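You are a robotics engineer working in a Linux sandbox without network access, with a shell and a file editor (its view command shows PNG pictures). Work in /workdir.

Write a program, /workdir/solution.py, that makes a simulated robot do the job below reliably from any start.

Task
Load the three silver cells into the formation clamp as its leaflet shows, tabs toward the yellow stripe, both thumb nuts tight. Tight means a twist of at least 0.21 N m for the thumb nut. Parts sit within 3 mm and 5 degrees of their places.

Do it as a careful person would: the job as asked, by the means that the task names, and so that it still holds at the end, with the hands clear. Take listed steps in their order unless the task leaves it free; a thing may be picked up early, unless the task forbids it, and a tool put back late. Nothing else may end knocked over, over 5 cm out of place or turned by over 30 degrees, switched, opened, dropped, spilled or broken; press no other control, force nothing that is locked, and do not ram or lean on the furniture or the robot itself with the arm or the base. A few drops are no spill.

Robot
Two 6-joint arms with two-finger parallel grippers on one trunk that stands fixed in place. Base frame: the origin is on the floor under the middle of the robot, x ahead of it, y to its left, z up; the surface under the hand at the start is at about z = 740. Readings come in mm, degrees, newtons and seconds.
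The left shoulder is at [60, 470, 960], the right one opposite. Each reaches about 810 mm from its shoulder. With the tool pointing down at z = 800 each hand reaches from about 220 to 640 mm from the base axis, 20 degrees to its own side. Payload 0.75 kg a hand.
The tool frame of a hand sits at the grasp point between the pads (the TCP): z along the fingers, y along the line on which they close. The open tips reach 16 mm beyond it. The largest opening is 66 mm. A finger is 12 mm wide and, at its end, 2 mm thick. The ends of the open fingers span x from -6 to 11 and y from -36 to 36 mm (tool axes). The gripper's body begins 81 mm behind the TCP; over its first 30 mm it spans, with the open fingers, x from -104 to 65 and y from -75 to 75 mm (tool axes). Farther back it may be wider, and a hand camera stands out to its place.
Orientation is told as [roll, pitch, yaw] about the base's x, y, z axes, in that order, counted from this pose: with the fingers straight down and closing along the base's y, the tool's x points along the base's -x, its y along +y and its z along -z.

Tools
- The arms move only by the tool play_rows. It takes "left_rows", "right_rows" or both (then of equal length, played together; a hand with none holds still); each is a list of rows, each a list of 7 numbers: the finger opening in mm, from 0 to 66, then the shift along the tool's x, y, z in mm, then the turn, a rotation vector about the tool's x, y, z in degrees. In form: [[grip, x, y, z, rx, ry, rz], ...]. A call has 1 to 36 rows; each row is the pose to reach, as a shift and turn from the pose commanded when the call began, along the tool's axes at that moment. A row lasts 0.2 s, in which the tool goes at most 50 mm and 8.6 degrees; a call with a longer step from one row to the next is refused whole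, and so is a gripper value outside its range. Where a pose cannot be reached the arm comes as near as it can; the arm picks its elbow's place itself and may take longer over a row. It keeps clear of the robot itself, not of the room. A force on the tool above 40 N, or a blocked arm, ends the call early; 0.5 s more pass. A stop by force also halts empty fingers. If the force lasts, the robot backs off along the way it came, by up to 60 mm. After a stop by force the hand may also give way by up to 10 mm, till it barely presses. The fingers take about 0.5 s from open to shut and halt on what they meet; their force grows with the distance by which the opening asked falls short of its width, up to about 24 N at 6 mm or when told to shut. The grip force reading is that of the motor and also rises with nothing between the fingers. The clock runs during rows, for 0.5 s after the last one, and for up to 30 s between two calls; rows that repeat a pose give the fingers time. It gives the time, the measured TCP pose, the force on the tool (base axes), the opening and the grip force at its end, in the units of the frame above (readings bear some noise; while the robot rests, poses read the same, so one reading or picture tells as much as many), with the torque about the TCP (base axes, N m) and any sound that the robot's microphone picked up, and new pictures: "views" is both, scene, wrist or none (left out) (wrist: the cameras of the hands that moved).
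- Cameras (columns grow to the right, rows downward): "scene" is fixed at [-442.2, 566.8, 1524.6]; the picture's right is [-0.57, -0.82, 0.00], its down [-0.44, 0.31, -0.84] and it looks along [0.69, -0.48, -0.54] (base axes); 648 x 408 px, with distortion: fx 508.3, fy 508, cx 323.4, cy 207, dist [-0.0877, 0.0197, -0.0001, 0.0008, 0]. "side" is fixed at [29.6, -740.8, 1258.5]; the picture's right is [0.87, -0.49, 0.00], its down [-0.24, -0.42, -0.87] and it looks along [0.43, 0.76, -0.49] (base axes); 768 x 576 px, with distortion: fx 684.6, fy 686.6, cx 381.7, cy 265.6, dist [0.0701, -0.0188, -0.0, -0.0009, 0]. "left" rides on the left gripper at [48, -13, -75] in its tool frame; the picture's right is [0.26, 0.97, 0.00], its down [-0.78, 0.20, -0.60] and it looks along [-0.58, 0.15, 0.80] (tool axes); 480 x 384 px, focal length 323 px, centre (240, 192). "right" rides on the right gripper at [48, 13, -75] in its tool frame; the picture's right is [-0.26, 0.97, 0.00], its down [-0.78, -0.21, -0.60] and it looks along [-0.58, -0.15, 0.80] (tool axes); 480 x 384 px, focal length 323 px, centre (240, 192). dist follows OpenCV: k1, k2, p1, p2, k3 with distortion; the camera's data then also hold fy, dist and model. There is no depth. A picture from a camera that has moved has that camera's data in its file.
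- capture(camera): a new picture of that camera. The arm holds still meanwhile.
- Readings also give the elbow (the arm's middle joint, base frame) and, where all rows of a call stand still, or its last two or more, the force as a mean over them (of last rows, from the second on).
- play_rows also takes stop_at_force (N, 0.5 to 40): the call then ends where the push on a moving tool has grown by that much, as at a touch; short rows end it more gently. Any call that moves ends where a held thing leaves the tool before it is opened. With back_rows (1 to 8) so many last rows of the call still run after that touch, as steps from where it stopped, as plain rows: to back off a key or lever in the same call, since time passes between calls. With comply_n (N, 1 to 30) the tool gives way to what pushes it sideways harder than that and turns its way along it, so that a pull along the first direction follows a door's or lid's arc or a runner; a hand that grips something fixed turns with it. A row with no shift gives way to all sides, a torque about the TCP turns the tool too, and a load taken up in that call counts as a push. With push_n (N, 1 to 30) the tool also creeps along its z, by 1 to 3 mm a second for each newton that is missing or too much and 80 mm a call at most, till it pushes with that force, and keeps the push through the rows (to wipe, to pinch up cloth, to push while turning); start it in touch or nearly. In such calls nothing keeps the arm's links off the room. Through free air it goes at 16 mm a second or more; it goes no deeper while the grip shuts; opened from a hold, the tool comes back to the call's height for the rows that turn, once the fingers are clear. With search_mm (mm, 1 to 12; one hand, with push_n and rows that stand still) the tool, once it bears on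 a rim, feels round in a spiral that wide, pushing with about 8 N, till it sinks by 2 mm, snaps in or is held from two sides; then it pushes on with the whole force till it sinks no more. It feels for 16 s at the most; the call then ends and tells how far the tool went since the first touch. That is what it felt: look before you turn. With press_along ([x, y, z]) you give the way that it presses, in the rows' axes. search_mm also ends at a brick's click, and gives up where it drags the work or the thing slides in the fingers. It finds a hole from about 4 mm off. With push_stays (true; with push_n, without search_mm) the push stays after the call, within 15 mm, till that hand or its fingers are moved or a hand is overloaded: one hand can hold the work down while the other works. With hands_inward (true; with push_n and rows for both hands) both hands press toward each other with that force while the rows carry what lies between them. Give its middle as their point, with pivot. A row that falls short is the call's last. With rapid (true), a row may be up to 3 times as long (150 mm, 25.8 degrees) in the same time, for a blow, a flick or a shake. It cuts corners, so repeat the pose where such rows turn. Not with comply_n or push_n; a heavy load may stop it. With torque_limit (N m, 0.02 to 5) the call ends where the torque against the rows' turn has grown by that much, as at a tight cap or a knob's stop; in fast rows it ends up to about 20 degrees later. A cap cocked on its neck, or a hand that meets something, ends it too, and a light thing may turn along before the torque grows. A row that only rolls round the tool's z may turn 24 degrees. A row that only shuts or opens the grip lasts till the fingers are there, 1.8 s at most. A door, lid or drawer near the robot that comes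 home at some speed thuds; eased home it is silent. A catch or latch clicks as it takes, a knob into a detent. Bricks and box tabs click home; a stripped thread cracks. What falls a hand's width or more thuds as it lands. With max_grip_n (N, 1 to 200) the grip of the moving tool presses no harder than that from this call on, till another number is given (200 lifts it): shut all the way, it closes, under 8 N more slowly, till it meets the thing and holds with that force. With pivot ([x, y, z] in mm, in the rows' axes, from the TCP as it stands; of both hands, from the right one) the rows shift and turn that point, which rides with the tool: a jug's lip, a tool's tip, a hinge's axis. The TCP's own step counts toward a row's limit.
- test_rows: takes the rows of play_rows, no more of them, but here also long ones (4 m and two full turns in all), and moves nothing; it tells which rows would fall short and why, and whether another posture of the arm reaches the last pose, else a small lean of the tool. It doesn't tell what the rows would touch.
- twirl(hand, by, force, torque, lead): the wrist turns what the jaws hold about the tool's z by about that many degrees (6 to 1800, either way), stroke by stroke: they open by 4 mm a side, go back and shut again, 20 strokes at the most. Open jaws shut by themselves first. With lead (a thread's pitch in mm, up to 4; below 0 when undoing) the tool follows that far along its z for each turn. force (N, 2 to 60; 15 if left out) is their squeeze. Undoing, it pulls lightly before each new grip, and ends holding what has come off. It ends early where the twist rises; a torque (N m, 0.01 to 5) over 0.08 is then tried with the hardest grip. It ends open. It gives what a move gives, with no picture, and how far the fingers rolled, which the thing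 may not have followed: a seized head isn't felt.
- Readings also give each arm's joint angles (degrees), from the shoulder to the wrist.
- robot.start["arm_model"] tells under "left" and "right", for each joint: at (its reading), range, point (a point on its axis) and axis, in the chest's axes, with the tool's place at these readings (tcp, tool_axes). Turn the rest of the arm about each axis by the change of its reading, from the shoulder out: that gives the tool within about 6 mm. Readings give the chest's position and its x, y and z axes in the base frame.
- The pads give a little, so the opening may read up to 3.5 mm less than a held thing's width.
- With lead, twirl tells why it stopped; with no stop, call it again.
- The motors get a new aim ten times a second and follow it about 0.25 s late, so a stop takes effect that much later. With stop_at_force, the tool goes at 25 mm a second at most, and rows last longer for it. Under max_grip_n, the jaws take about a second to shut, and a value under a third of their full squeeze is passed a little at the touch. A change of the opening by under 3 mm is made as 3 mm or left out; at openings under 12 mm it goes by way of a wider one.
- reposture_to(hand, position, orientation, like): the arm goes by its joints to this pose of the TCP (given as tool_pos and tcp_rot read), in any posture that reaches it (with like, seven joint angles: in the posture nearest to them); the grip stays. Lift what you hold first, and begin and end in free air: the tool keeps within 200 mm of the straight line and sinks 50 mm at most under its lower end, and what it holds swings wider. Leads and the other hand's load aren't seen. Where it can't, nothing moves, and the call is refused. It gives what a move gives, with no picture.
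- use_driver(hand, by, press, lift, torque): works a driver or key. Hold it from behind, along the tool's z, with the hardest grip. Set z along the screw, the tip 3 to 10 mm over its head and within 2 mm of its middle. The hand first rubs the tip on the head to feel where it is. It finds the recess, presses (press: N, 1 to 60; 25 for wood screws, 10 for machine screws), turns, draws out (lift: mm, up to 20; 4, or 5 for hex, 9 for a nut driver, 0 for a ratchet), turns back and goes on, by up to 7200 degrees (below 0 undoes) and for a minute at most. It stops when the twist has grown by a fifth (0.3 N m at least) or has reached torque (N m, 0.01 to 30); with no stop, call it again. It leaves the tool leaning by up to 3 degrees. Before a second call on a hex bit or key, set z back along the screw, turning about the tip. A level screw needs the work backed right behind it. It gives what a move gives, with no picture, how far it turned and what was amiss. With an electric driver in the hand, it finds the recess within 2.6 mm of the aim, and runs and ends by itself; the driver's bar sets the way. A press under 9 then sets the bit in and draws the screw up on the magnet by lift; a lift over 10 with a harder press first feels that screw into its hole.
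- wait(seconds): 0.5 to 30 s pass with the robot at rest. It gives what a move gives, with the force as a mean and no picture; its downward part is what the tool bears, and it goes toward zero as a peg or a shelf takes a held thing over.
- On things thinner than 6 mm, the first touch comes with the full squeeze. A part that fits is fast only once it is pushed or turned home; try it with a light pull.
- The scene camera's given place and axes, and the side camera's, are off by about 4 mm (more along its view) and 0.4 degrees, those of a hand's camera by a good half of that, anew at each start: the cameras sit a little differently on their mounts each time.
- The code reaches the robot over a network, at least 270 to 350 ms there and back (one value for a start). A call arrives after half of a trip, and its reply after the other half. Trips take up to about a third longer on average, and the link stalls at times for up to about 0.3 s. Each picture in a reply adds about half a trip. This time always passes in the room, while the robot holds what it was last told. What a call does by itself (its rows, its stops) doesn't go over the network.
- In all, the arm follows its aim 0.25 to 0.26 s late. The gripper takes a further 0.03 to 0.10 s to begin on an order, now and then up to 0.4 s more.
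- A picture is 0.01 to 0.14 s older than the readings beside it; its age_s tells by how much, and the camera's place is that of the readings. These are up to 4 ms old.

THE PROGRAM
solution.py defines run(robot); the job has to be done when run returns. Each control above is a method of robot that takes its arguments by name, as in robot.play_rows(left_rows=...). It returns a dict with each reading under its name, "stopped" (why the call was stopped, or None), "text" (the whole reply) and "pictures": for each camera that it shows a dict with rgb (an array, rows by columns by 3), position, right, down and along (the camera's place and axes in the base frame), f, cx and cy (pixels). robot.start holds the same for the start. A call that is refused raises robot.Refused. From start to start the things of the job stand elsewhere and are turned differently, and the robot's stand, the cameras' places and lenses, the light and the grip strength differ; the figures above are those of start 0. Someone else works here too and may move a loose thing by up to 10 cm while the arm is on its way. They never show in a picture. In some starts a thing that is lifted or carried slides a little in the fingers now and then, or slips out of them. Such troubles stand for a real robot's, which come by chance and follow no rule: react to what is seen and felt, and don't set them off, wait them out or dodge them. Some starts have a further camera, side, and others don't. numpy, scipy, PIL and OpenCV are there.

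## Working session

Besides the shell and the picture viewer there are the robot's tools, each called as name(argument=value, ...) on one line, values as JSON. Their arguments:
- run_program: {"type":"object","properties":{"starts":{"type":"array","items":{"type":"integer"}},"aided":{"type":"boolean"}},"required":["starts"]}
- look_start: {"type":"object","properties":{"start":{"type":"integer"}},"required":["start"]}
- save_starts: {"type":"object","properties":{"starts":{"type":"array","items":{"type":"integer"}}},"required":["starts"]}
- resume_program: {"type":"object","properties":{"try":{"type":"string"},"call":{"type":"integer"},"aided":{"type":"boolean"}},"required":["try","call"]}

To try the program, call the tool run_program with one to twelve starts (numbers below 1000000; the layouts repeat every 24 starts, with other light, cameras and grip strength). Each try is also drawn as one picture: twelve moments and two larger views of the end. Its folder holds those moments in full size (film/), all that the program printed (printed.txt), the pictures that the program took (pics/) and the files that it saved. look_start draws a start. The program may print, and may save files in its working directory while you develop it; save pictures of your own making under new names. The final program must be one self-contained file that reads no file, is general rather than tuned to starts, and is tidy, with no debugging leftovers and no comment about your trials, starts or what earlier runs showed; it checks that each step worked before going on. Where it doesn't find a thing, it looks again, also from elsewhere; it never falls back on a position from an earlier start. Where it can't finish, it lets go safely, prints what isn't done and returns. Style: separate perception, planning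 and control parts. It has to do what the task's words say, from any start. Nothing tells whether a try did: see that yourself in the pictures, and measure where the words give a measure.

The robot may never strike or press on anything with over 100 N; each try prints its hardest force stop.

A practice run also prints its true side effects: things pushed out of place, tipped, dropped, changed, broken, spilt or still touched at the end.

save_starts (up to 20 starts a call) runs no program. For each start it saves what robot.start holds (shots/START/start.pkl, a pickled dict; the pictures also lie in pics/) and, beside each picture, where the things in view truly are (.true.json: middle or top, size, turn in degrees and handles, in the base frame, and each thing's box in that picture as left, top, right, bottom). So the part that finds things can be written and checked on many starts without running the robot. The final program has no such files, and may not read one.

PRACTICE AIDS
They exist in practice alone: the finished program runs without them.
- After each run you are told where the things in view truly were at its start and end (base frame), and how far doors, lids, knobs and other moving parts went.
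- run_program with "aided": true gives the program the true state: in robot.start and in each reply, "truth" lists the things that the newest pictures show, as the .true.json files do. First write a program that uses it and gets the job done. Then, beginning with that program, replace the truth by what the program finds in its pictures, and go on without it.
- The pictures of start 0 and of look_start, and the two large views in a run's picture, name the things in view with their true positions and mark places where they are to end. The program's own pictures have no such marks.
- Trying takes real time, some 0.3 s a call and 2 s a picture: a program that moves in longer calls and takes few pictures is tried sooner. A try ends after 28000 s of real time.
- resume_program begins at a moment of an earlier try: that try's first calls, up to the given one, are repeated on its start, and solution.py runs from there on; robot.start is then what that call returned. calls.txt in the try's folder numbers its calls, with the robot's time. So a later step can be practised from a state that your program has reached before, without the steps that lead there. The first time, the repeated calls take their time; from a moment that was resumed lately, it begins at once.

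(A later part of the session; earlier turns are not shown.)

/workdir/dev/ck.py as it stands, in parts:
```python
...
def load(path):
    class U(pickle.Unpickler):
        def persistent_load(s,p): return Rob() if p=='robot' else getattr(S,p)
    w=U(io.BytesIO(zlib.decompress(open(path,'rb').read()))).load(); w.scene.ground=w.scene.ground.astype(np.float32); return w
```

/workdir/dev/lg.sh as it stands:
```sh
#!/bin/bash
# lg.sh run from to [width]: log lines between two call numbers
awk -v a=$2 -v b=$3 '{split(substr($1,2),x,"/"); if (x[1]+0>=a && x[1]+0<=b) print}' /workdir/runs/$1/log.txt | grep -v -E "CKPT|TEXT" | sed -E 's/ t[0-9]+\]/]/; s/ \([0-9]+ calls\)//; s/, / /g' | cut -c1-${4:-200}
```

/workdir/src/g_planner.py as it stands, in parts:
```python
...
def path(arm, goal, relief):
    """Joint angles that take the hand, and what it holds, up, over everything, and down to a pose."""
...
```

View /workdir/pics/m.png

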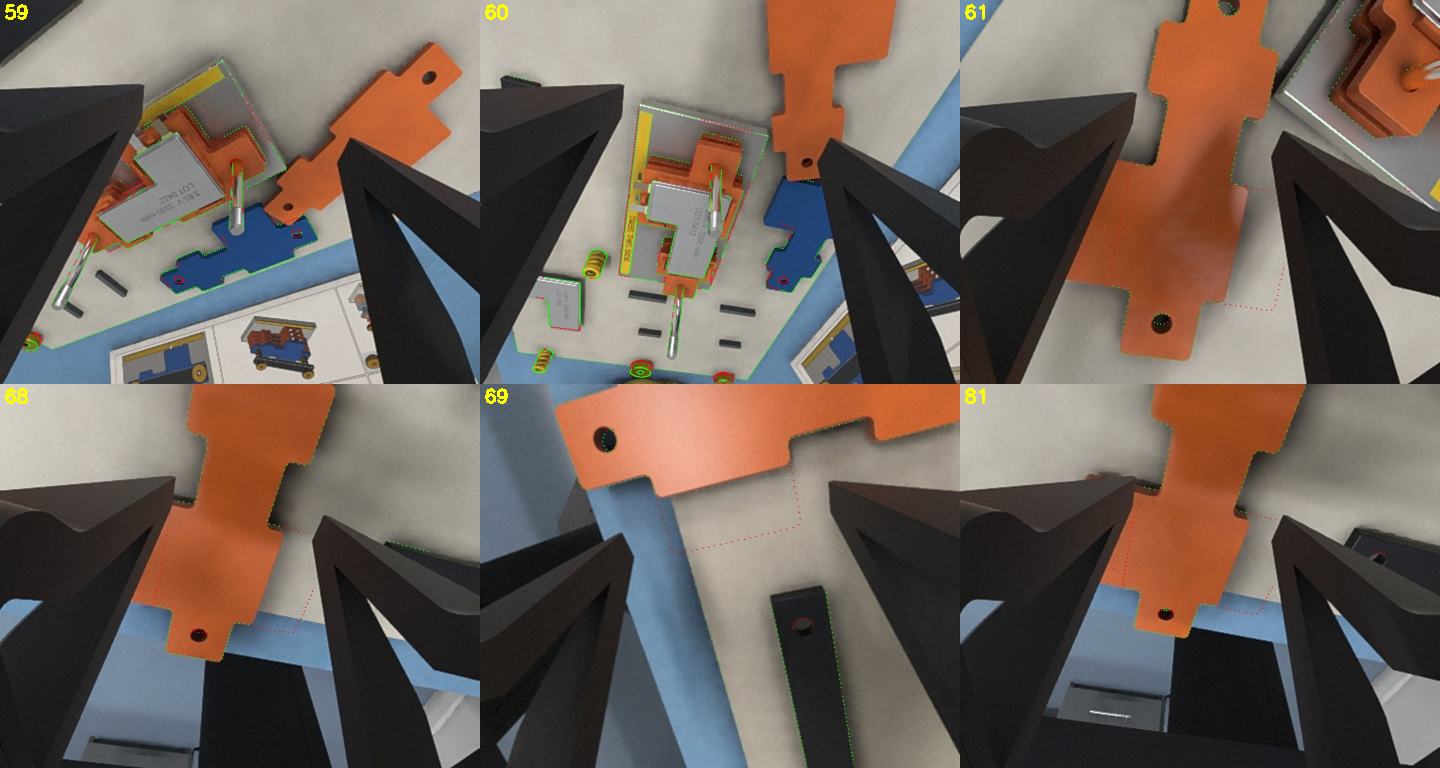

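```bash
cd /workdir && for p in "27 325" "31 429" "31 872" "32 236" "34 119" "34 689" "25 621"; do set -- $p; echo "== $1"; dev/lg.sh 031_start$1 $(($2-2)) $(($2+14)) 260 | grep -E "STOPPED|discover.*\(|plan|SETBACK|look" | sed -E 's/corr.*\|//' | cut -c1-170 | head -9; done
```

```text
== 27
[325/113] STOPPED play_rows stopped in row 6 (right hand): the held thing left the tool; the commanded pose is now the measured one
[325/113] !!! SETBACK something slipped out of the right hand
[328/114] look r (-106 -19 77)  bas(0.6 -0.8 -0.1 y0.3 t0.2)
[328/114] discover 0.5s plate(-108.9 -13.9 -0.3 y0.2 t0.6) 169/169
[328/114] plan === plate right grip(0 -12.0 4.5) lean 28 skew 0 cost 4.8 final True (-108.9 -13.9 -0.3 y0.2 t0.6) -> (0.6 -0.8 51.5 y0.3 t0.0)
[330/115] look r (-109 -24 46)  bas(0.6 -0.8 -0.1 y0.4 t0.2)
[332/116] look r (-109 -25 16)  bas(0.4 -0.8 -0.1 y0.4 t0.2)
[337/117] look r (-108 -25 28)  bas(0.4 -0.8 -0.1 y0.4 t0.2) pla(-108.4 -14.0 24.6 y-0.4 t0.5)
[339/118] look r (-2 -14 122)  pla(-2.0 -2.7 119.0 y0.4 t0.5)
== 31
[429/143] STOPPED play_rows stopped in row 6 (right hand): the held thing left the tool; the commanded pose is now the measured one
[429/143] !!! SETBACK something slipped out of the right hand
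[432/144] look r (-14 -334 79)  
[434/145] look r (-90 -314 147)  
[436/146] look r (-79 -375 143)  
[436/146] discover 0.4s spring(-82.5 -352.7 -0.3 y111.6 t91.0) 78/116
[436/146] plan === spring right grip(0 0 14) lean 48 skew 12 cost 17.9 final False (-64.5 -370.1 -0.8 y-139.9 t89.0) -> (-60.0 -155.0 0.0 y90.0 t0.0)
[438/147] look r (-75 -366 40)  
[440/148] look r (-75 -363 19)  
== 31
[871/247] look r (-100 -54 32)  bas(-0.1 0.4 -0.5 y0.9 t0.2) nut(-100.5 -54.1 27.0 y-153.7 t0.6)
[872/247] STOPPED play_rows stopped in row 4 (right hand): the held thing left the tool; the commanded pose is now the measured one
[872/247] !!! SETBACK something slipped out of the right hand
[875/248] look r (-103 -56 159)  bas(-0.2 0.8 -0.5 y0.8 t0.2) pla(-0.3 2.4 51.2 y1.5 t0.4)
[875/248] discover 0.2s nut(-105.6 -58.5 0.0 y-12.3 t0.0) 92/93
[875/248] plan === nut right grip(0 0 9.5) lean 8 skew 0 cost 0.4 final True (-105.6 -58.5 0.0 y32.7 t0.0) -> (0.8 -69.2 99.0 y90.8 t0.0)
[878/249] look r (-107 -58 48)  bas(0.1 0.8 -0.4 y0.8 t0.2)
[880/250] look r (-106 -59 19)  bas(0.2 0.8 -0.3 y0.8 t0.2)
[886/251] look r (-108 -61 28)  bas(0.2 0.8 -0.3 y0.9 t0.2) nut(-107.5 -60.0 24.3 y31.4 t1.8)
== 32
[236/76] STOPPED play_rows stopped in row 6 (left hand): the held thing left the tool; the commanded pose is now the measured one
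[236/76] !!! SETBACK something slipped out of the left hand
[239/77] look l (-144 189 75)  
[239/77] discover 0.5s carrier(-150.8 142.5 0.4 y-58.3 t0.2) 172/186
[239/77] plan === carrier right grip(0 -12.0 4.5) lean 20 skew 0 cost 6.9 final True (-150.8 142.5 0.4 y-58.3 t0.2) -> (-0.4 -0.3 39.0 y-0.2 t0.0)
[243/78] look r (-164 129 25)  
[245/79] look r (-160 136 10)  
== 34
[118/46] look l (-153 244 31)  car(-115.4 214.9 28.9 y0.6 t0.2)
[119/46] STOPPED play_rows stopped in row 7 (left hand): the held thing left the tool; the commanded pose is now the measured one
[119/46] !!! SETBACK something slipped out of the left hand
[122/47] look l (-128 202 160)  bas(0.8 -0.2 -0.2 y-0.2 t0.1)
[122/47] discover 0.7s carrier(-167.1 239.4 -0.1 y4.6 t0.0) 147/154
[122/47] plan === carrier left grip(-37 30 4.5) lean 12 skew 0 cost 6.8 final True (-7.6 215.7 0.0 y0.1 t0.2) -> (0.8 -0.2 27.0 y-0.2 t0.0)
[124/48] look l (-43 245 45)  
[126/49] look l (-46 249 13)  
[132/50] look l (-44 245 28)  car(-7.7 214.9 24.3 y-0.3 t4.3)
== 34
[689/199] STOPPED play_rows stopped in row 6 (right hand): the held thing left the tool; the commanded pose is now the measured one
[689/199] !!! SETBACK something slipped out of the right hand
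[692/200] look r (-62 -332 74)  bas(1.1 -0.2 -0.2 y0.1 t0.1) car(-0.0 0.0 15.4 y0.3 t0.5) bar(1.2 -0.3 84.3 y-179.9 t2.0) spr(0.1 -70.0 59.5 y90.3 
[694/201] look r (-137 -306 143)  
[696/202] look r (-128 -369 143)  
[698/203] look r (-109 -334 174)  bas(1.8 -0.3 -0.2 y0.0 t0.1) car(0.2 0.2 15.4 y0.3 t0.5) bar(1.2 -0.2 84.3 y-179.9 t2.1) spr(0.0 -69.7 59.6 y90.3 t0.7) pla(0.4 -0.7 5
[700/204] look r (-197 -131 174)  bas(1.6 -0.4 -0.2 y-0.1 t0.1)
[702/205] look r (-20 -127 182)  
== 25
[620/212] look r (22 92 80)  
[621/212] !!! SETBACK the spring slipped out of the fingers
[625/213] look r (26 93 118)  
[625/213] discover 0.3s spring(88.4 132.7 8.7 y33.0 t85.7) 19/60
[627/214] look r (-18 -24 130)  bas(0.1 0.5 -0.5 y-0.2 t0.2) pla(-0.3 -0.3 51.2 y0.0 t0.3)
[629/215] look r (-81 20 129)  bas(0.5 0.4 -0.4 y-0.2 t0.2) pla(-0.3 -0.2 51.2 y0.1 t0.3)
[629/215] discover 0.5s spring(103.7 148.6 8.7 y110.2 t90.2) 33/47
[631/216] look r (-112 -334 180)  bas(1.0 0.3 -0.5 y-0.3 t0.2) car(0.1 1.0 14.9 y-0.2 t0.5) pla(-0.4 -0.4 51.1 y0.1 t0.3)
[633/217] look r (-196 -129 172)  
```

```bash
cd /workdir && ls runs/031_start26 | grep -v -E "^ov_|^ck_" ; tail -12 runs/031_start26/printed.txt | cut -c1-400; dev/lg.sh 031_start26 850 1100 150 | grep -E "screw|idle|wind|stroke_for" | head -60
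```

```text
calls.pkl
calls.txt
film
film.png
fine.txt
log.txt
pics
printed.txt
solution.py
the spring is not down on the stack; trying again
the spring is not down on the stack; trying again
Stopped: the nuts were not felt to stay tight. Not done: tightening the nuts.
cpu 147
[858/235] screw (240 38)[0.13] -> 240 False tips [1.2 -0.5 5.5] tw=0.18 open 28.2
[866/236] screw (240 38)[0.13] -> 177 True tips [1.4 -0.2 5.8] tw=-0.22 open 28.6
[872/237] screw (15 10)[] -> 14 False tips [-0.8 -0.4 6.6] tw=0.32 open 28.9
[878/238] screw (15 10)[] -> 14 False tips [-1.3 -0.6 7.1] tw=0.32 open 28.9
[886/239] screw (15 10)[] -> 15 False tips [-2.3 -0.3 5.9] tw=0.31 open 28.7
[892/240] screw (15 10)[] -> 14 False tips [-1.7 -0.4 6.7] tw=0.30 open 28.9
[898/241] screw (15 10)[] -> 15 False tips [-1.9 -0.5 8.2] tw=0.29 open 28.7
[904/242] screw (15 10)[] -> 14 False tips [-1.8 -0.3 7.4] tw=0.36 open 28.9
[912/243] screw (15 10)[] -> 14 False tips [0.3 -0.5 5.5] tw=0.38 open 28.7
[916/243] === wind True
[916/243] stroke_for ('right' '(3.0 73.6 115.5 y75.0 t166.0)' 60)
[921/243] idle_twist 0.108
[926/245] screw (15 10)[] -> 15 False tips [0.3 0.5 3.0] tw=0.18 open 28.2
[933/246] screw (30 38)[0.13] -> 30 False tips [1.2 1.2 5.2] tw=0.26 open 28.9
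[940/247] screw (60 38)[0.13] -> 60 False tips [0.9 0.6 4.4] tw=0.11 open 28.9
[946/248] screw (60 38)[0.13] -> 60 False tips [0.6 0.4 4.5] tw=0.17 open 28.9
[953/249] screw (60 38)[0.13] -> 60 False tips [0.5 0.6 5.0] tw=0.15 open 28.9
[959/250] screw (60 38)[0.13] -> 60 False tips [1.8 1.0 5.6] tw=0.15 open 28.9
[967/251] screw (60 38)[0.13] -> 60 False tips [0.2 0.7 5.2] tw=0.13 open 28.9
[972/252] screw (60 38)[0.13] -> 60 False tips [-0.2 0.9 8.1] tw=0.19 open 28.9
[978/253] screw (60 38)[0.13] -> 29 True tips [1.3 2.0 5.5] tw=-0.13 open 28.3
[984/254] screw (15 10)[] -> 14 False tips [0.8 2.0 5.0] tw=0.37 open 28.9
[990/255] screw (15 10)[] -> 14 False tips [0.6 2.0 5.2] tw=0.33 open 28.9
[997/256] screw (15 10)[] -> 14 False tips [1.0 2.6 5.6] tw=0.43 open 28.9
[1001/256] === wind True
[1001/256] stroke_for ('right' '(-4.8 -69.1 112.2 y0.0 t180.0)' 240)
[1006/256] idle_twist 0.153
[1013/258] screw (15 10)[] -> 15 False tips [0.7 0.2 5.5] tw=0.31 open 28.7
[1020/259] screw (30 38)[0.13] -> 2 True tips [0.4 -0.1 5.6] tw=-0.32 open 28.9
[1025/260] screw (15 10)[] -> 14 False tips [0.3 0.0 5.3] tw=0.32 open 28.9
[1031/261] screw (15 10)[] -> 14 False tips [0.4 -0.2 3.8] tw=0.34 open 28.9
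[1039/262] screw (15 10)[] -> 15 False tips [-2.7 0.2 4.5] tw=0.25 open 28.6
[1046/263] screw (30 38)[0.13] -> 2 True tips [0.2 -0.0 6.3] tw=-0.30 open 29.0
[1052/264] screw (15 10)[] -> 14 False tips [1.1 -0.1 5.4] tw=0.30 open 28.9
[1059/265] screw (30 38)[0.13] -> 1 True tips [0.3 -0.3 5.9] tw=-0.27 open 28.9
[1065/266] screw (15 10)[] -> 14 False tips [0.1 -0.1 5.8] tw=0.29 open 28.9
[1071/267] screw (30 38)[0.13] -> 2 True tips [-0.7 -0.9 4.0] tw=-0.27 open 28.9
[1076/268] screw (15 10)[] -> 14 False tips [1.0 -0.3 4.1] tw=0.36 open 28.9
[1085/269] screw (15 10)[] -> 14 False tips [0.4 -0.2 6.3] tw=0.38 open 28.9
[1092/270] screw (15 10)[] -> 15 False tips [-0.1 -0.2 7.9] tw=0.34 open 28.9
[1098/271] screw (15 10)[] -> 15 False tips [-1.2 -0.1 8.1] tw=0.27 open 28.9
```

```bash
cd /workdir && cat dev/exp16.py dev/exp17.py; for r in 026 027 028 029; do echo == $r; grep -h -E "screw|twist|torque" runs/${r}_start12/log.txt | grep -v TEXT | grep -v SETBACK | cut -c1-130 | tail -14; done
```

```text
def tr():
    t=ROBOT.log[-1][2].get('truth',[])
    return [(x['centre'],x['yaw'],x.get('tilt')) for x in t if 'thumb' in str(x) and x['centre'][2]>800 and x['centre'][1]<-80 or 'base' in x.get('name','')]
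def run(robot):
    w=restore('/workdir/runs/027_start12/ck_0527.bin')
    arm=w.arms[0]; nut=arm.held
    def st(tag): w.watch(arm); dlog('ST',tag,fp(nut.pose),'tips',fp(arm.tool@TIPS),tr(),arm.reply['right_wrist_force'])
    post=w.post_of(nut); R0=nut.pose[:3,:3].copy()
    for k,(dx,dy) in enumerate([(0,0),(2,0),(0,-2),(-2,1)]):
        if k:
            arm.rise(112-nut.pose[2,3],free=False); w.watch(arm)
            arm.align(arm.hold,pose(post+(dx,dy,106),R0),0,0.8)
            arm.sink(arm.hold,pose(post+(dx,dy,102),R0))
        st('before')
        down=(arm.tool[:3,:3].T@-UP).tolist()
        r=arm.play([arm.command]*3,push_n=4,search_mm=3,press_along=down)
        st('searched %s'%r)
        arm.reset_command(); arm.play([arm.command]*2); st('held')
def tr():
    return [(x['centre'],x['yaw'],x.get('tilt')) for x in [r for r in ROBOT.log if r[0]=='capture'][-1][2].get('truth',[]) if 'thumb' in str(x) and x['centre'][2]>800 or 'base' in x.get('name','')]
_fp=Worker.find_on_post
def fop(self,arm,nut):
    _fp(self,arm,nut); dlog('ST post %.1f'%counted_height(nut),fp(nut.pose),tr())
Worker.find_on_post=fop
def run(robot):
    w=restore('/workdir/runs/027_start12/ck_0510.bin')
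    first=[p for p in w.scene.parts if p.kind=='nut' and p.placed][0]; first.wound=60+16*90
    second=w.do_step(*STEPS[-1]); w.wind(second); w.wind(first); w.clear_hands()
== 026
[25/7] screw (20, 0.25, 15) -> 20 False tips [-0.9, 0.3, 5.6] M=[0.04, -0.17, 0.11] open 28.5 (1 calls)
[27/8] screw (20, 0.25, 15) -> 20 False tips [0.3, 1.3, 5.2] M=[0.15, -0.05, 0.07] open 28.5 (1 calls)
[29/9] screw (20, 0.25, 15) -> 20 False tips [0.2, 0.2, 5.8] M=[-0.04, 0.13, 0.1] open 28.5 (1 calls)
== 027
[64/17] screw (90, 0.13, 30) -> 90 False tips [2.0, 0.2, 3.9] M=[0.14, 0.09, 0.17] open 28.5 (1 calls)
[71/18] screw (90, 0.13, 30) -> 90 False tips [1.4, 0.0, 6.0] M=[0.2, -0.11, 0.18] open 28.5 (1 calls)
[80/19] screw (90, 0.13, 30) -> 90 False tips [0.7, 0.1, 5.9] M=[0.15, -0.2, 0.15] open 28.5 (1 calls)
[87/20] screw (90, 0.13, 30) -> 90 False tips [0.1, -0.1, 5.9] M=[0.37, -0.08, 0.13] open 28.5 (1 calls)
[94/21] screw (90, 0.13, 30) -> 90 False tips [1.5, 0.2, 6.8] M=[0.32, -0.05, 0.14] open 28.5 (1 calls)
[102/22] screw (90, 0.13, 30) -> 90 False tips [-0.1, 0.3, 5.5] M=[0.3, 0.03, 0.16] open 28.5 (1 calls)
[109/23] screw (90, 0.13, 30) -> 90 False tips [0.2, 0.0, 6.2] M=[0.36, -0.02, 0.15] open 28.2 (1 calls)
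[115/24] screw (90, 0.13, 30) -> 90 False tips [1.5, 0.1, 7.3] M=[0.38, 0.02, 0.13] open 28.5 (1 calls)
[121/25] screw (90, 0.13, 30) -> 91 False tips [0.3, 0.1, 3.1] M=[0.3, 0.02, 0.17] open 28.5 (1 calls)
[130/26] screw (90, 0.13, 30) -> 90 False tips [0.7, 0.3, 6.1] M=[0.27, -0.05, 0.12] open 28.5 (1 calls)
[139/27] screw (90, 0.13, 30) -> 90 False tips [0.8, 0.5, 5.1] M=[0.23, -0.06, 0.13] open 28.5 (1 calls)
[147/28] screw (90, 0.13, 30) -> 90 False tips [1.0, 0.2, 4.9] M=[-0.02, 0.12, 0.11] open 28.5 (1 calls)
[169/35] screw (60, 0.25, 15) -> 60 False tips [-0.7, 0.7, 5.9] M=[0.12, -0.15, 0.09] open 28.5 (1 calls)
[184/41] screw (150, 0.13, 30) -> 150 False tips [3.8, -0.8, 5.4] M=[-0.08, 0.03, 0.14] open 29.0 (1 calls)
== 028
== 029
[234/41] screw (90, 0.13, 30) -> 3 True tips [-0.5, 2.0, 5.3] M=[0.13, -0.09, -0.23] open 29.0 (1 calls)
[240/42] screw (25, 0.25, 8) -> 24 False tips [1.2, 3.3, 5.9] M=[0.05, 0.07, 0.39] open 28.2 (1 calls)
[248/43] STOPPED play_rows stopped in row 6 (right hand): the torque grew by the amount asked; the commanded pose is now the measu
[248/43] screw (90, 0.13, 30) -> 26 True tips [1.2, 3.5, 6.1] M=[0.18, -0.22, -0.18] open 28.5 (1 calls)
[255/44] screw (25, 0.25, 8) -> 24 False tips [0.7, 2.2, 5.8] M=[-0.19, -0.11, 0.45] open 28.5 (1 calls)
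[261/45] STOPPED play_rows stopped in row 3 (right hand): the torque grew by the amount asked; the commanded pose is now the measu
[261/45] screw (90, 0.13, 30) -> 3 True tips [-0.7, 1.0, 6.4] M=[0.09, -0.24, -0.23] open 29.0 (1 calls)
[268/46] screw (25, 0.25, 8) -> 24 False tips [-0.5, -0.3, 5.2] M=[0.02, 0.09, 0.49] open 28.5 (1 calls)
[275/47] STOPPED play_rows stopped in row 3 (right hand): the torque grew by the amount asked; the commanded pose is now the measu
[275/47] screw (90, 0.13, 30) -> 2 True tips [-0.4, -0.3, 5.8] M=[0.08, -0.25, -0.23] open 29.0 (1 calls)
[285/48] screw (25, 0.25, 8) -> 24 False tips [-0.7, -0.3, 4.8] M=[0.22, -0.14, 0.3] open 28.5 (1 calls)
[293/49] STOPPED play_rows stopped in row 19 (right hand): the torque grew by the amount asked; the commanded pose is now the meas
[293/49] screw (90, 0.13, 30) -> 89 True tips [-4.2, 0.0, 4.7] M=[0.25, -0.16, 0.08] open 28.5 (1 calls)
[299/50] screw (25, 0.25, 8) -> 24 False tips [0.7, 2.0, 5.7] M=[0.05, 0.14, 0.24] open 28.5 (1 calls)
```

```bash
cd /workdir && for s in 26 27 28 31 35; do echo "== $s $(grep -m1 -o 'f=2[0-9.]*\|f=3[0-9.]*' <(grep 'set_grip (0, 200)' runs/031_start$s/log.txt | tail -1))"; grep -E "screw|idle|stroke_for" runs/031_start$s/log.txt | awk '/stroke_for/{printf "\n%s%s:", $4,$NF} /idle/{printf " idle %s |",$4} /screw/{ if ($0 ~ /\(15, 10\)/) { match($0,/tw=[-0-9.]+/); printf " %s", substr($0,RSTART+3,RLENGTH-3)} else if ($0 ~ /True/) printf " S"; else printf " ." }' | cut -c1-200; echo; done
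```

```text
== 26 f=32.6
 .
('right',60): idle 0.126 | . . . . . . . . . . . . . . . . . . . . . . . . . . . . .
('right',240): idle 0.131 | . . . . . . . . . S 0.32 0.32 0.31 0.30 0.29 0.36 0.38
('right',60): idle 0.108 | 0.18 . . . . . . . S 0.37 0.33 0.43
('right',240): idle 0.153 | 0.31 S 0.32 0.34 0.25 S 0.30 S 0.29 S 0.36 0.38 0.34 0.27 S 0.26 . 0.28 S 0.35 0.30 S 0.27 S 0.34
('right',60): idle 0.107 | 0.36 0.38
('right',240): idle 0.135 | 0.28 S 0.36 0.30 0.25 S 0.28 S 0.33 0.35 0.32 0.36 0.35 0.30 0.35 0.25 S 0.25 S 0.30 0.28
('right',60): idle 0.144 | 0.37 0.37 0.42 0.42
('right',240): idle 0.114 | 0.31 0.37 0.29 0.33 0.30 0.32 0.30 0.29 0.22 S 0.32 0.32 0.31 0.21 S 0.34 0.33 0.24
('right',60): idle 0.113 | 0.40 0.36

== 27 f=32.7
 .
('left',60): idle 0.121 | . . . . . . . . . . . . . . . . . . . . . . . . . . . . .
('right',105): idle 0.127 | . . . . . . . . . . . . . . . . . . . . . S 0.29 0.61 0.59
('left',60): idle 0.138 | 0.13 . . . . . . . S 0.31 0.29 S 0.37 0.27 S 0.29 S 0.36 0.39 0.32 0.29 S 0.31 0.32 0.31 0.32 0.32 0.31
('right',240): idle 0.143 | 0.35 0.27 S 0.30 S 0.25 S 0.37 0.31 0.28 S 0.38 0.29 S 0.35 0.28 S 0.31 0.32 0.36 0.32 0.32
('left',60): idle 0.090 | 0.28 0.38 0.30 0.28 0.30 0.28 0.29 0.35 0.29 0.29 0.38
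('right',240): idle 0.137 | 0.24 S 0.24 S 0.40 0.24 S 0.35 0.35 0.31 0.28 S 0.31 0.36 0.28 S 0.34 0.23 S 0.28 S 0.31 0.25
('left',60): idle 0.111 | 0.31 0.31 0.30 0.26 S 0.29 0.18 S 0.32 0.30 0.40 0.33 0.37
('right',240): idle 0.121 | 0.35 0.28 0.25 S 0.25 S 0.36 0.28 S 0.33 0.27 S 0.23 S 0.39 0.23 S 0.26 S 0.26 S 0.33 0.30 0.27
('left',60): idle 0.136 | 0.32 0.30 0.36 0.30 0.30 0.31 0.27 S 0.29 S 0.30 0.44 0.38

== 28 f=33.1
 .
('right',60): idle 0.117 | . . . . . . . . . . . . . . . . . . . . . . . . . . . . .
('right',240): idle 0.130 | . . . . . . . . . S 0.30 0.23 S 0.33 0.16 S 0.36 0.20 S 0.32 0.31 0.36 0.17 S 0.33 0.37 0.27 S 0.31 0.25 S 0.24
('right',60): idle 0.097 | 0.12 . . . . . . . S 0.48 0.43
('right',240): idle 0.120 | 0.30 0.27 S 0.32 0.21 S 0.24 S 0.24 S 0.34 0.29 0.27 S 0.32 0.31 0.29 0.33 0.31 0.45 0.28
('right',60): idle 0.130 | 0.37 0.35 0.36 0.38
('right',240): idle 0.107 | 0.28 0.29 0.31 0.30 0.29 0.32 0.34 0.32 0.25 S 0.28 0.34 0.29 0.28 0.27 0.34 0.17
('right',60): idle 0.123 | 0.46 0.43
('right',240): idle 0.111 | 0.29 0.32 0.33 0.31 0.26 S 0.19 S 0.20 S 0.26 S 0.24 S 0.18 S 0.17 S 0.31 0.36 0.29 0.32 0.30
('right',60): idle 0.096 | 0.39 0.36

== 31 f=32.9
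 .
('right',60): idle 0.134 | . . . . . . . . . . . . . . . . . . . . . . . . . . . . .
('right',240): idle 0.120 | . . . . . . . . . S 0.21 S 0.53 0.43
('right',60): idle 0.134 | 0.06 . . . . . . . S 0.23 . S 0.40 0.38
('right',240): idle 0.120 | 0.52 0.59
('right',60): idle 0.086 | 0.33 0.35

== 35 f=28.8
 .
('left',60): idle 0.148 | . . . . . . . . . . . . . . . . . . . . . . . . . . . . .
('right',240): idle 0.122 | . . . . . . . . . . S 0.28 0.28 0.26 S 0.22 S 0.25 S 0.07 S 0.20 S 0.26 S 0.32 0.32 0.36 0.41
('left',60): idle 0.114 | 0.17 . . . . . . . S 0.36 0.36
('right',240): idle 0.111 | 0.54 0.54
('left',60): idle 0.118 | 0.36 0.33 0.34 0.34 0.26 S 0.37 0.34 0.32 0.34 0.39 0.31 0.36
('right',240): idle 0.141 | 0.56 0.55
('left',60): idle 0.131 | 0.34 0.33 0.28 S 0.32 0.34 0.32 0.35 0.32 0.35 0.32 0.38 0.34 0.36 0.34 0.37 0.38
('right',240): idle 0.118 | 0.48 0.48
('left',60): idle 0.142 | 0.31 0.33 0.34 0.30 S 0.37 0.31 0.36 0.29 S 0.35 0.40 0.35 0.49
```

```bash
cd /workdir && for r in 029_start12 031_start{24,25,26,27,28,29,30,31,32,33,34,35}; do echo "$r $(grep 'set_grip (0, 200)' runs/$r/log.txt | grep -v '> 0.0' | tail -4 | grep -o 'f=[0-9.]*' | tr '\n' ' ')"; done; grep CKPT runs/029_start12/log.txt runs/031_start26/log.txt | tail -12; head -3 runs/029_start12/calls.txt; wc -l runs/029_start12/calls.txt; tail -3 runs/029_start12/calls.txt | cut -c1-200; grep -h "STOPPED.*torque" runs/031_start26/log.txt | head -3; grep -h "TEXT" runs/031_start26/log.txt | cut -d' ' -f3- | cut -c1-220 | sed -E 's/[0-9.]+/N/g' | sort | uniq -c | sort -rn | head
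```

```text
029_start12 f=24.9 f=24.9 f=25.0 f=25.1 
031_start24 f=32.9 f=32.9 f=32.7 f=33.0 
031_start25 f=21.1 f=21.0 f=20.5 f=21.0 
031_start26 f=33.4 f=32.4 f=33.1 f=32.6 
031_start27 f=33.5 f=32.7 f=33.3 f=32.7 
031_start28 f=32.8 f=32.7 f=33.2 f=33.1 
031_start29 f=33.0 f=32.8 f=32.5 f=33.4 
031_start30 f=31.3 f=31.4 f=31.1 f=30.6 
031_start31 f=32.6 f=33.0 f=32.3 f=32.9 
031_start32 f=33.2 f=32.8 f=33.1 f=33.0 
031_start33 f=21.8 f=22.0 f=21.9 f=21.6 
031_start34 f=32.0 f=31.6 f=32.0 f=32.0 
031_start35 f=29.0 f=29.3 f=29.2 f=28.8 
runs/031_start26/log.txt:[444/145 t0] CKPT 444 ('bar', 0, 84.5)
runs/031_start26/log.txt:[534/182 t0] CKPT 534 ('nut', 70, 99.0)
runs/031_start26/log.txt:[558/189 t0] CKPT 558 wind
runs/031_start26/log.txt:[752/218 t1646] CKPT 752 ('nut', -70, 99.0)
runs/031_start26/log.txt:[773/225 t0] CKPT 773 wind
runs/031_start26/log.txt:[916/243 t2043] CKPT 916 wind
runs/031_start26/log.txt:[1001/256 t2218] CKPT 1001 wind
runs/031_start26/log.txt:[1177/282 t2525] CKPT 1177 wind
runs/031_start26/log.txt:[1199/285 t2567] CKPT 1199 wind
runs/031_start26/log.txt:[1348/307 t2830] CKPT 1348 wind
runs/031_start26/log.txt:[1384/312 t2897] CKPT 1384 wind
runs/031_start26/log.txt:[1511/331 t3123] CKPT 1511 wind
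1 3.2 s play_rows
2 6.8 s play_rows
3 10.5 s play_rows
838 runs/029_start12/calls.txt
836 2144.9 s play_rows
837 2146.4 s play_rows
838 2148.9 s play_rows
[866/236 t1950] STOPPED play_rows stopped in row 26 (right hand): the torque grew by the amount asked; the commanded pose is now the measured one
[978/253 t2176] STOPPED play_rows stopped in row 7 (right hand): the torque grew by the amount asked; the commanded pose is now the measured one
[1020/259 t2253] STOPPED play_rows stopped in row 3 (right hand): the torque grew by the amount asked; the commanded pose is now the measured one
     17 TEXT play_rows stopped in row N (right hand): the torque grew by the amount asked; the commanded pose is now the measured one
      1 TEXT play_rows the right tool went since the first touch: [-N, N, -N] | stopped in row N (right hand): it sank and bears again, or is held from two sides; the commanded pose is now the measured one
```

```bash
cd /workdir; dev/lg.sh 031_start32 1412 1428 200; python3 - <<'E'
import pickle,sys,numpy as np
sys.path.insert(0,'/workdir'); import solution as S
L=pickle.load(open('/workdir/runs/031_start32/calls.pkl','rb'))
for i in range(1417,1426):
    n,kw,r=L[i]
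    if n=='play_rows':
        s='right' if 'right_rows' in kw else 'left'
        print(i,np.round(kw[s+'_rows'][-1],1),r.get(s+'_tool_pos'),r.get(s+'_wrist_force'),r.get('stopped'),r.get('refused'))
E
dev/lg.sh 031_start24 218 236 200
```

```text
[1413/465] look r (152 -299 49) corr -0.6 0.2 0.1 nut 74/93 | 
[1414/465] glide [-26.2 -7.3 -4.8] [-0.2 -0.4 -0.2]
[1415/466] look r (134 -303 17) corr 0.3 0.8 0.1 boa 37/40 nut 68/93 | 
[1422/466] align False [-20.4 -5.7 -1.2] [3.1 -15.7 -0.3]
[1423/466] glide [-144.0 -35.6 5.7] [-0.3 -1.7 -0.8]
[1424/466] sink [-150.3 -37.0 11.2] [4.4 -20.7 0.6] z=13.3 F=[9.9 1.9 -5.2]
[1424/466] !!! SETBACK the fingers did not get down beside the nut
[1425/466] !!! SETBACK a move was refused: row 1 steps farther than a row can; nothing moved
[1426/466] !!! SETBACK a move was refused: row 1 steps farther than a row can; nothing moved
[1427/466] !!! SETBACK a move was refused: row 1 steps farther than a row can; nothing moved
[1427/466] !!! SETBACK the right hand could not be got clear
[1427/466] Traceback (most recent call last):
[1428/466] !!! SETBACK a move was refused: row 1 steps farther than a row can; nothing moved
1417 [44.   2.  -1.8 -7.   0.1  1.4  0. ] [635.1, -325.2, 780.3] [-7.6, -1.0, -4.3] None None
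1418 [44.   0.7  0.1  0.3  0.   0.8  0.1] [638.2, -325.4, 779.2] [26.3, 5.3, -4.6] None None
1419 [44.  -3.2  1.6 -0.5 -0.2 -0.2  0.1] [634.7, -325.9, 779.6] [24.7, 5.6, -4.9] None None
1420 [44.  -3.   1.9 -0.1  0.1  0.2  0.1] [631.3, -325.5, 780.1] [24.0, 5.5, -3.7] None None
1421 [44.  -3.2  3.2  0.5  0.1  0.7  0.1] [626.4, -327.3, 780.2] [24.8, 5.4, -3.4] None None
1422 [44.  -5.4  4.   0.8  0.5  0.9 -0.9] [620.7, -329.6, 778.9] [14.9, 3.7, -4.7] None None
1423 [  44.  -104.7   67.9    8.4   -8.5  -13.1    1.6] [501.8, -358.0, 775.0] [10.5, 1.2, -2.5] None None
1424 [ 44.  -11.    4.7   1.1  11.3  16.9  -2.6] [489.9, -359.2, 775.1] [9.9, 1.9, -5.2] None None
1425 [ 44.  141.5 -87.9  12.3   0.6  -0.7  -0.7] None None None row 1 steps farther than a row can; nothing moved
[218/77] align True [0.0 -0.1 1.1] [1.5 -1.4 -0.0]
[219/77] feel [-0.2 0.9 3.4] [0.8 -1.3 0.4] z=47.4 F=[-11.8 -9.6 3.0]
[220/78]   held 80/86 change [-0.1 -0.1 0.2] [-0.1 -1.2 -0.1] open 35.4
[220/78] look r (-0 -11 46) corr 0.0 -0.1 0.1 bas 71/94 car 55/55 cel 80/86 pla 16/26 | bas(-0.8 -0.2 -0.5 y0.1 t0.2) car(-0.3 -0.4 39.2 y-0.0 t0.2) cel(-0.5 0.1 47.3 y0.4 t1.5)
[221/78] set_grip (50.0,) -> 50.4 f=0.1
[222/78] glide [0.5 0.4 -1.1] [-0.1 -0.1 0.1]
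[223/79] look r (0 -9 75) corr 0.1 0.1 -0.1 bas 151/181 car 76/76 cel 102/117 pla 19/22 | bas(-0.8 -0.3 -0.5 y-0.0 t0.2) car(-0.3 -0.3 39.3 y0.0 t0.2)
[223/79] plan === plate right grip(0 -72 4.5) lean 24 skew 4 cost 25.8 final False (115.1 0.0 -2.5 y0.3 t9.7) -> (-137.0 -281.0 0.0 y-105.0 t0.0)
[225/80] look r (112 -74 42) corr 0.6 0.1 -0.1 boa 20/21 bas 13/23 car 0/16 pla 91/91 | 
[226/80] STOPPED play_rows stopped in row 6 (right hand): the force on the tool passed its limit at 40 N (the readings are from after the stop); the commanded pose is now the measured one
[226/80] !!! SETBACK the right arm was stopped: stopped in row 6 (right hand): the force on the tool passed its limit at 40 N (the readings are from after the stop); the commanded pose is now the meas
[227/80] set_grip (np.float64(46.0),) -> 46.3 f=0.0
[228/80] glide [-0.6 -0.8 -3.3] [0.1 0.5 -0.3]
[229/81] look r (108 -73 77) corr -0.0 -0.1 -0.0 boa 21/23 bas 21/38 car 2/40 pla 101/101 | 
[229/81] discover 0.0s 
[229/81] recover !!! recovered
[229/81] plan === plate right grip(0 -72 4.5) lean 32 skew 0 cost 23.2 final False (112.4 -0.1 -2.0 y-0.1 t2.0) -> (-67.0 -295.0 0.0 y-90.0 t0.0)
[231/82] look r (111 -69 46) corr 0.2 -0.0 0.1 bas 18/32 car 2/31 pla 100/108 | 
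[232/82] glide [-1.2 0.4 -1.2] [0.1 -0.1 0.2]
[233/83] look r (111 -70 16) corr 0.3 0.0 0.2 pla 79/87 | 
[233/83] align True [-1.0 0.4 -1.1] [-0.1 -0.4 0.0]
[234/83] glide [-0.1 0.6 -0.6] [-0.0 -0.2 0.3]
[236/83] sink [0.5 0.1 1.7] [0.1 -0.2 0.0] z=4.5 F=[-10.4 -5.0 6.9]
```

```bash
cd /workdir && for p in "25 322" "27 292" "27 468" "32 39" "32 315" "32 416"; do set -- $p; echo "== $1"; dev/lg.sh 031_start$1 $(($2-16)) $(($2)) 260 | grep -E "STOPPED|plan|SETBACK|look|align|sink|glide" | sed -E 's/\| .*//' | cut -c1-190 | tail -8; done
```

```text
== 25
[314/101] plan === plate right grip(0 -72 4.5) lean 28 skew 16 cost 28.0 final False (114.2 0.2 -2.3 y0.1 t6.5) -> (-109.0 153.0 0.0 y-60.0 t0.0)
[316/102] look r (114 -73 46) corr 0.5 -0.0 -0.1 bas 14/19 pla 118/118 
[317/102] glide [-1.6 1.5 -0.7] [-0.1 -0.2 0.5]
[318/103] look r (110 -69 15) corr 0.2 0.0 -0.1 pla 93/93 
[319/103] align True [-0.0 0.4 -1.3] [0.1 0.0 0.2]
[320/103] glide [1.0 0.4 1.1] [0.2 -0.3 -0.1]
[322/103] sink [0.9 0.2 3.5] [0.5 -0.6 0.0] z=5.1 F=[-3.8 -0.9 5.9]
[322/103] !!! SETBACK the fingers did not get down beside the plate
== 27
[285/103] plan === plate right grip(0 -12.0 4.5) lean 40 skew 16 cost 22.8 final True (112.2 -0.5 -0.0 y0.1 t0.4) -> (-0.0 -1.0 51.5 y0.0 t0.0)
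[287/104] look r (109 -10 49) corr 0.2 -0.1 -0.4 bas 14/28 pla 174/174 
[288/104] glide [0.5 -0.0 0.7] [0.2 -0.5 -0.1]
[289/105] look r (112 -9 19) corr -0.1 -0.0 -0.1 pla 144/144 
[289/105] align True [0.4 -0.1 0.5] [0.2 -0.5 0.0]
[290/105] glide [0.5 -0.6 0.2] [-0.2 0.0 0.0]
[292/105] sink [1.6 -0.0 3.1] [0.0 -0.3 -0.2] z=7.3 F=[-15.3 -9.4 6.1]
[292/105] !!! SETBACK the fingers did not get down beside the plate
== 27
[460/157] plan === bar right grip(0 0 4.5) lean 16 skew 4 cost 11.7 final True (-194.8 20.9 -3.7 y0.1 t25.7) -> (1.2 -0.9 84.5 y-179.9 t0.0)
[462/158] look r (-216 23 38) corr -0.1 0.1 0.2 bas 18/37 bar 98/123 
[463/158] glide [-0.8 -1.8 -8.2] [-0.7 0.3 -0.1]
[464/159] look r (-202 17 3) corr -0.1 -0.1 -0.1 bar 111/122 
[466/159] align True [1.0 -0.2 -0.7] [0.7 0.2 -0.2]
[467/159] glide [-0.3 0.1 1.4] [-0.0 -0.2 0.2]
[468/159] sink [-1.6 0.2 4.3] [-0.3 -0.3 -0.1] z=2.4 F=[-6.9 -16.2 10.7]
[468/159] !!! SETBACK the fingers did not get down beside the bar
== 32
[30/13] plan === carrier left grip(-37 30 4.5) lean 20 skew 0 cost 5.9 final True (-116.7 215.7 -0.4 y-0.0 t0.5) -> (0.1 0.2 15.0 y-0.1 t0.0)
[34/14] look l (-151 245 41) corr 1.7 -0.9 -1.4 boa 24/24 car 129/132 
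[35/14] glide [-0.1 0.5 -1.3] [-0.1 -0.0 -0.0]
[36/15] look l (-152 246 15) corr 0.0 0.3 -0.2 boa 20/20 car 76/82 
[36/15] align True [-0.1 0.8 -1.6] [0.1 0.3 -0.0]
[37/15] glide [-0.3 1.2 0.4] [0.2 0.4 0.1]
[39/15] sink [-0.6 1.6 3.6] [0.3 0.3 -0.0] z=5.7 F=[-0.3 1.4 4.1]
[39/15] !!! SETBACK the fingers did not get down beside the carrier
== 32
[305/98] plan === plate right grip(0 -12.0 4.5) lean 36 skew 16 cost 20.9 final True (112.0 0.2 -0.4 y-0.1 t0.6) -> (-1.0 -0.5 51.5 y-0.2 t0.0)
[307/99] look r (110 -8 44) corr 0.1 -0.1 -0.2 bas 11/29 car 2/18 pla 172/172 
[308/99] glide [0.1 -0.9 -6.8] [-0.2 0.3 0.1]
[309/100] look r (111 -10 11) corr -0.0 0.0 0.1 pla 141/145 
[312/100] align True [1.7 -0.2 0.8] [0.2 0.1 -0.4]
[313/100] glide [-1.4 -0.3 -1.0] [0.0 0.3 0.0]
[315/100] sink [1.1 1.0 3.2] [0.1 -0.4 0.3] z=7.2 F=[-16.2 -9.3 5.2]
[315/100] !!! SETBACK the fingers did not get down beside the plate
== 32
[407/128] plan === spring left grip(0 0 14) lean 16 skew 0 cost 1.6 final True (-206.1 -4.0 -8.6 y42.9 t0.3) -> (-0.1 70.1 59.5 y60.0 t0.0)
[411/129] look l (-206 -2 34) corr 0.0 0.0 -0.8 spr 62/66 
[412/129] glide [-1.0 1.6 -3.7] [0.6 0.5 -0.3]
[413/130] look l (-206 -3 20) corr 0.2 0.0 -0.2 spr 55/66 
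[414/130] align True [0.5 0.0 -1.7] [1.6 -0.4 -0.1]
[415/130] glide [1.4 -0.6 3.2] [-0.2 -0.2 -0.4]
[416/130] sink [1.5 -0.4 7.0] [-0.2 -0.2 -0.4] z=8.4 F=[0.0 -1.2 3.1]
[416/130] !!! SETBACK the fingers did not get down beside the spring
```

```bash
cd /workdir && for p in "25 112" "27 255" "33 264" "34 177"; do set -- $p; echo "== $1"; dev/lg.sh 031_start$1 $(($2-8)) $(($2+4)) 400 | grep -E "plan|SETBACK|look|align|feel" | sed -E 's/corr [-0-9. ]+//; s/bas\([^)]*\)//; s/(boa|bas|pla|bar|spr|nut) [0-9]+\/[0-9]+ //g' | cut -c1-215 | tail -7; done
```

```text
== 25
[106/35] align True [-0.2 0.0 -1.5] [0.9 0.2 0.0]
[107/35] feel [3.2 1.4 7.0] [1.6 -0.3 -0.3] z=27.0 F=[2.6 2.6 5.4]
[108/36] look r (1 -10 24) car 73/80 cel 83/86 |  car(-1.1 0.0 14.7 y0.0 t0.3) cel(1.3 1.3 26.9 y-0.6 t1.0)
[112/37] look r (1 -9 52) car 97/104 cel 80/99 cel 23/32 |  car(-0.8 -0.0 14.8 y0.1 t0.4)
[112/37] !!! SETBACK the cell does not lie in its pocket
[115/38] look r (4 -8 102) car 100/109 cel 57/62 cel 81/104 cel 62/66 |  car(-0.6 -0.0 14.8 y0.1 t0.3)
[115/38] plan === cell right grip(0 -12.0 2) lean 16 skew 0 cost 2.7 final True (-1.1 0.9 24.1 y0.2 t3.7) -> (-0.6 -0.0 23.0 y0.1 t0.0)
== 27
[249/90] align True [0.0 -0.1 -1.4] [0.7 0.2 -0.0]
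[250/90] feel [2.7 2.5 8.3] [1.6 -0.5 -0.0] z=52.3 F=[2.0 1.9 7.6]
[251/91] look r (3 -9 50) car 58/59 cel 83/86 |  car(0.6 -1.1 39.5 y0.1 t0.3) cel(3.2 1.5 52.3 y0.1 t1.5)
[255/92] look r (0 -13 71) car 58/58 cel 99/105 |  car(-0.5 -0.9 39.6 y0.0 t0.3)
[255/92] !!! SETBACK the cell does not lie in its pocket
[258/93] look r (-1 -13 115) car 53/61 cel 116/116 |  car(-0.6 -0.9 39.5 y-0.0 t0.2)
[258/93] plan === cell right grip(0 -12.0 2) lean 28 skew 0 cost 5.9 final True (2.8 1.0 50.9 y-1.1 t2.6) -> (-0.6 -0.9 47.0 y-0.0 t0.0)
== 33
[258/82] align True [0.2 -0.0 -0.6] [0.8 0.4 0.0]
[259/82] feel [3.8 1.4 5.9] [1.5 -0.4 -0.1] z=49.9 F=[-10.2 -6.5 4.2]
[260/83] look r (3 -9 48) car 58/60 cel 85/86 |  car(-0.6 0.3 39.0 y0.1 t0.1) cel(2.8 2.0 49.2 y0.4 t1.5)
[264/84] look r (7 -9 82) car 64/67 cel 113/114 |  car(-1.3 0.3 39.1 y0.1 t0.1)
[264/84] !!! SETBACK the cell does not lie in its pocket
[268/85] look r (9 -9 130) car 68/71 cel 125/126 |  car(-1.1 0.2 39.1 y0.0 t0.1)
[268/85] plan === cell right grip(0 -12.0 2) lean 20 skew 0 cost 3.4 final True (3.1 1.3 48.7 y1.5 t3.5) -> (-1.1 0.2 47.0 y0.0 t0.0)
== 34
[171/64] align True [0.7 -0.6 0.9] [-0.0 -0.2 0.3]
[172/64] feel [2.7 2.2 9.4] [1.0 -0.5 -0.3] z=41.4 F=[-9.4 -6.8 4.3]
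[173/65] look r (3 -11 38) car 56/56 cel 79/83 |  car(0.8 -0.7 27.5 y-0.3 t0.3) cel(3.0 1.4 41.5 y-1.0 t1.2)
[177/66] look r (4 -10 66) car 65/66 cel 103/110 |  car(-0.2 -0.7 27.4 y-0.3 t0.3)
[177/66] !!! SETBACK the cell does not lie in its pocket
[180/67] look r (4 -11 109) car 70/76 cel 39/42 cel 116/121 |  car(-0.3 -0.6 27.4 y-0.3 t0.4)
[180/67] plan === cell right grip(0 -12.0 2) lean 24 skew 0 cost 4.6 final True (3.0 1.5 39.5 y-1.0 t2.5) -> (-0.3 -0.6 35.0 y-0.3 t0.0)
```

```bash
cd /workdir && dev/lg.sh 031_start28 418 452 400 | grep -E "plan|SETBACK|look|align|feel|glide" | sed -E 's/corr [-0-9. ]+//; s/(bas|car|cel|pla)\([^)]*\)//g; s/(boa|bas|pla|car|cel|nut) [0-9]+\/[0-9]+ //g' | cut -c1-190; echo; dev/lg.sh 031_start32 585 631 400 | grep -E "plan|SETBACK|look|feel" | sed -E 's/corr [-0-9. ]+//; s/(bas|car|cel|pla)\([^)]*\)//g; s/(boa|bas|pla|car|cel|nut) [0-9]+\/[0-9]+ //g' | cut -c1-190 | head -14
```

```text
[418/139] glide [-0.1 0.3 0.0] [0.2 0.0 -0.3]
[419/140] look r (-104 -20 15) bar 60/69 | 
[419/140] align True [-0.0 0.5 -0.1] [0.2 -0.0 -0.3]
[420/140] glide [-1.0 -0.9 -0.8] [-0.0 0.2 -0.1]
[423/140] glide [0.5 -0.0 0.8] [0.3 -0.1 0.0]
[424/141] look r (-103 -20 30) bar 91/101 |  bar(-102.5 -18.6 26.9 y-179.3 t1.2)
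[427/142] look r (-0 -1 123) bar 95/102 |   bar(-0.4 -3.7 120.2 y0.1 t0.4)
[428/142] glide [0.3 1.8 1.8] [0.2 -0.3 0.0]
[429/143] look r (0 3 116) bar 95/103 |   bar(-0.3 1.0 112.8 y0.0 t0.6)
[430/143] align True [-0.9 0.6 -0.3] [0.1 -0.1 -0.0]
[431/143] feel [-1.5 -1.3 -3.4] [-0.4 0.3 0.1] z=93.6 F=[-12.4 -10.0 -1.4]
[432/144] look r (-2 1 97) bar 91/96 |   bar(-1.9 -2.5 93.6 y0.1 t0.4)
[434/144] align False [-0.9 -1.7 -2.0] [-0.1 0.3 0.1]
[435/144] feel [0.4 -1.6 4.0] [0.3 0.2 -0.0] z=86.0 F=[0.9 -0.9 7.5]
[436/145] look r (0 1 89) bar 92/93 |   bar(-0.3 -2.0 86.2 y-0.0 t0.6)
[437/145] feel [0.5 -1.5 4.6] [0.6 0.3 -0.0] z=86.1 F=[-1.8 -3.7 11.3]
[438/146] look r (0 1 89) bar 92/94 |   bar(-0.1 -1.9 86.1 y0.0 t0.6)
[439/146] feel [0.6 -1.4 4.5] [0.6 -0.0 -0.0] z=86.0 F=[1.9 -1.9 16.3]
[440/147] look r (0 2 89) bar 92/93 |   bar(0.1 -1.9 86.4 y0.0 t0.8)
[441/147] glide [0.2 -2.0 -3.2] [-0.4 0.3 -0.2]
[442/148] look r (0 1 92) bar 91/94 |   bar(-0.2 -1.9 88.9 y0.0 t0.5)
[443/148] feel [0.5 -1.6 4.0] [-0.3 0.4 0.1] z=86.0 F=[-6.8 -7.6 6.0]
[444/149] look r (0 2 89) bar 89/93 |   bar(-0.1 -1.6 85.8 y0.2 t0.5)
[447/149] glide [-0.1 -1.0 -0.4] [-0.4 0.1 -0.2]
[448/150] look r (-1 0 115) bar 108/109 |  
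[448/150] !!! SETBACK the bar is not down on the stack
[450/150] glide [0.4 0.7 -0.8] [0.2 -0.2 0.0]
[451/151] look r (0 1 161) bar 108/109 |  
[451/151] plan === bar right grip(0 0 4.5) lean 8 skew 0 cost 1.5 final True (0.2 -0.6 87.3 y179.9 t1.7) -> (-0.2 0.1 84.5 y-179.8 t0.0)

[587/183] look r (-145 2 28) bar 83/109 | bar(-145.1 -3.0 22.4 y-179.9 t1.0)
[589/184] look r (2 2 127) bar 96/109 |   bar(1.8 -3.6 122.7 y179.5 t1.4)
[591/185] look r (-0 5 114) bar 99/109 |   bar(-0.4 -1.1 110.4 y-179.9 t0.5)
[593/185] feel [2.5 3.6 6.8] [1.0 -0.6 0.0] z=103.8 F=[-5.0 -4.5 4.6]
[594/186] look r (3 10 107) bar 93/104 |   bar(3.0 4.1 103.9 y-179.6 t1.7)
[596/187] look r (3 10 122) bar 99/109 |   bar(3.4 4.1 118.7 y-179.5 t2.0)
[598/188] look r (2 9 117) bar 99/108 |   bar(1.7 2.4 113.5 y-179.6 t0.8)
[601/188] feel [1.3 1.8 7.3] [0.1 -0.4 -0.1] z=104.3 F=[-14.0 -12.1 1.7]
[602/189] look r (2 8 107) bar 94/102 |   bar(1.8 1.5 104.0 y-179.8 t2.0)
[604/190] look r (3 9 122) bar 97/107 |   bar(2.8 2.5 119.0 y-179.8 t1.6)
[606/191] look r (1 7 114) bar 96/107 |   bar(1.3 0.5 111.0 y-179.7 t0.3)
[607/191] feel [1.7 2.1 6.8] [0.3 -0.2 -0.0] z=103.8 F=[0.6 0.8 7.2]
[608/192] look r (2 8 107) bar 93/102 |   bar(2.2 2.3 103.9 y-179.7 t1.8)
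[610/193] look r (1 8 116) bar 97/107 |   bar(0.6 0.9 112.4 y-179.5 t1.5)
```

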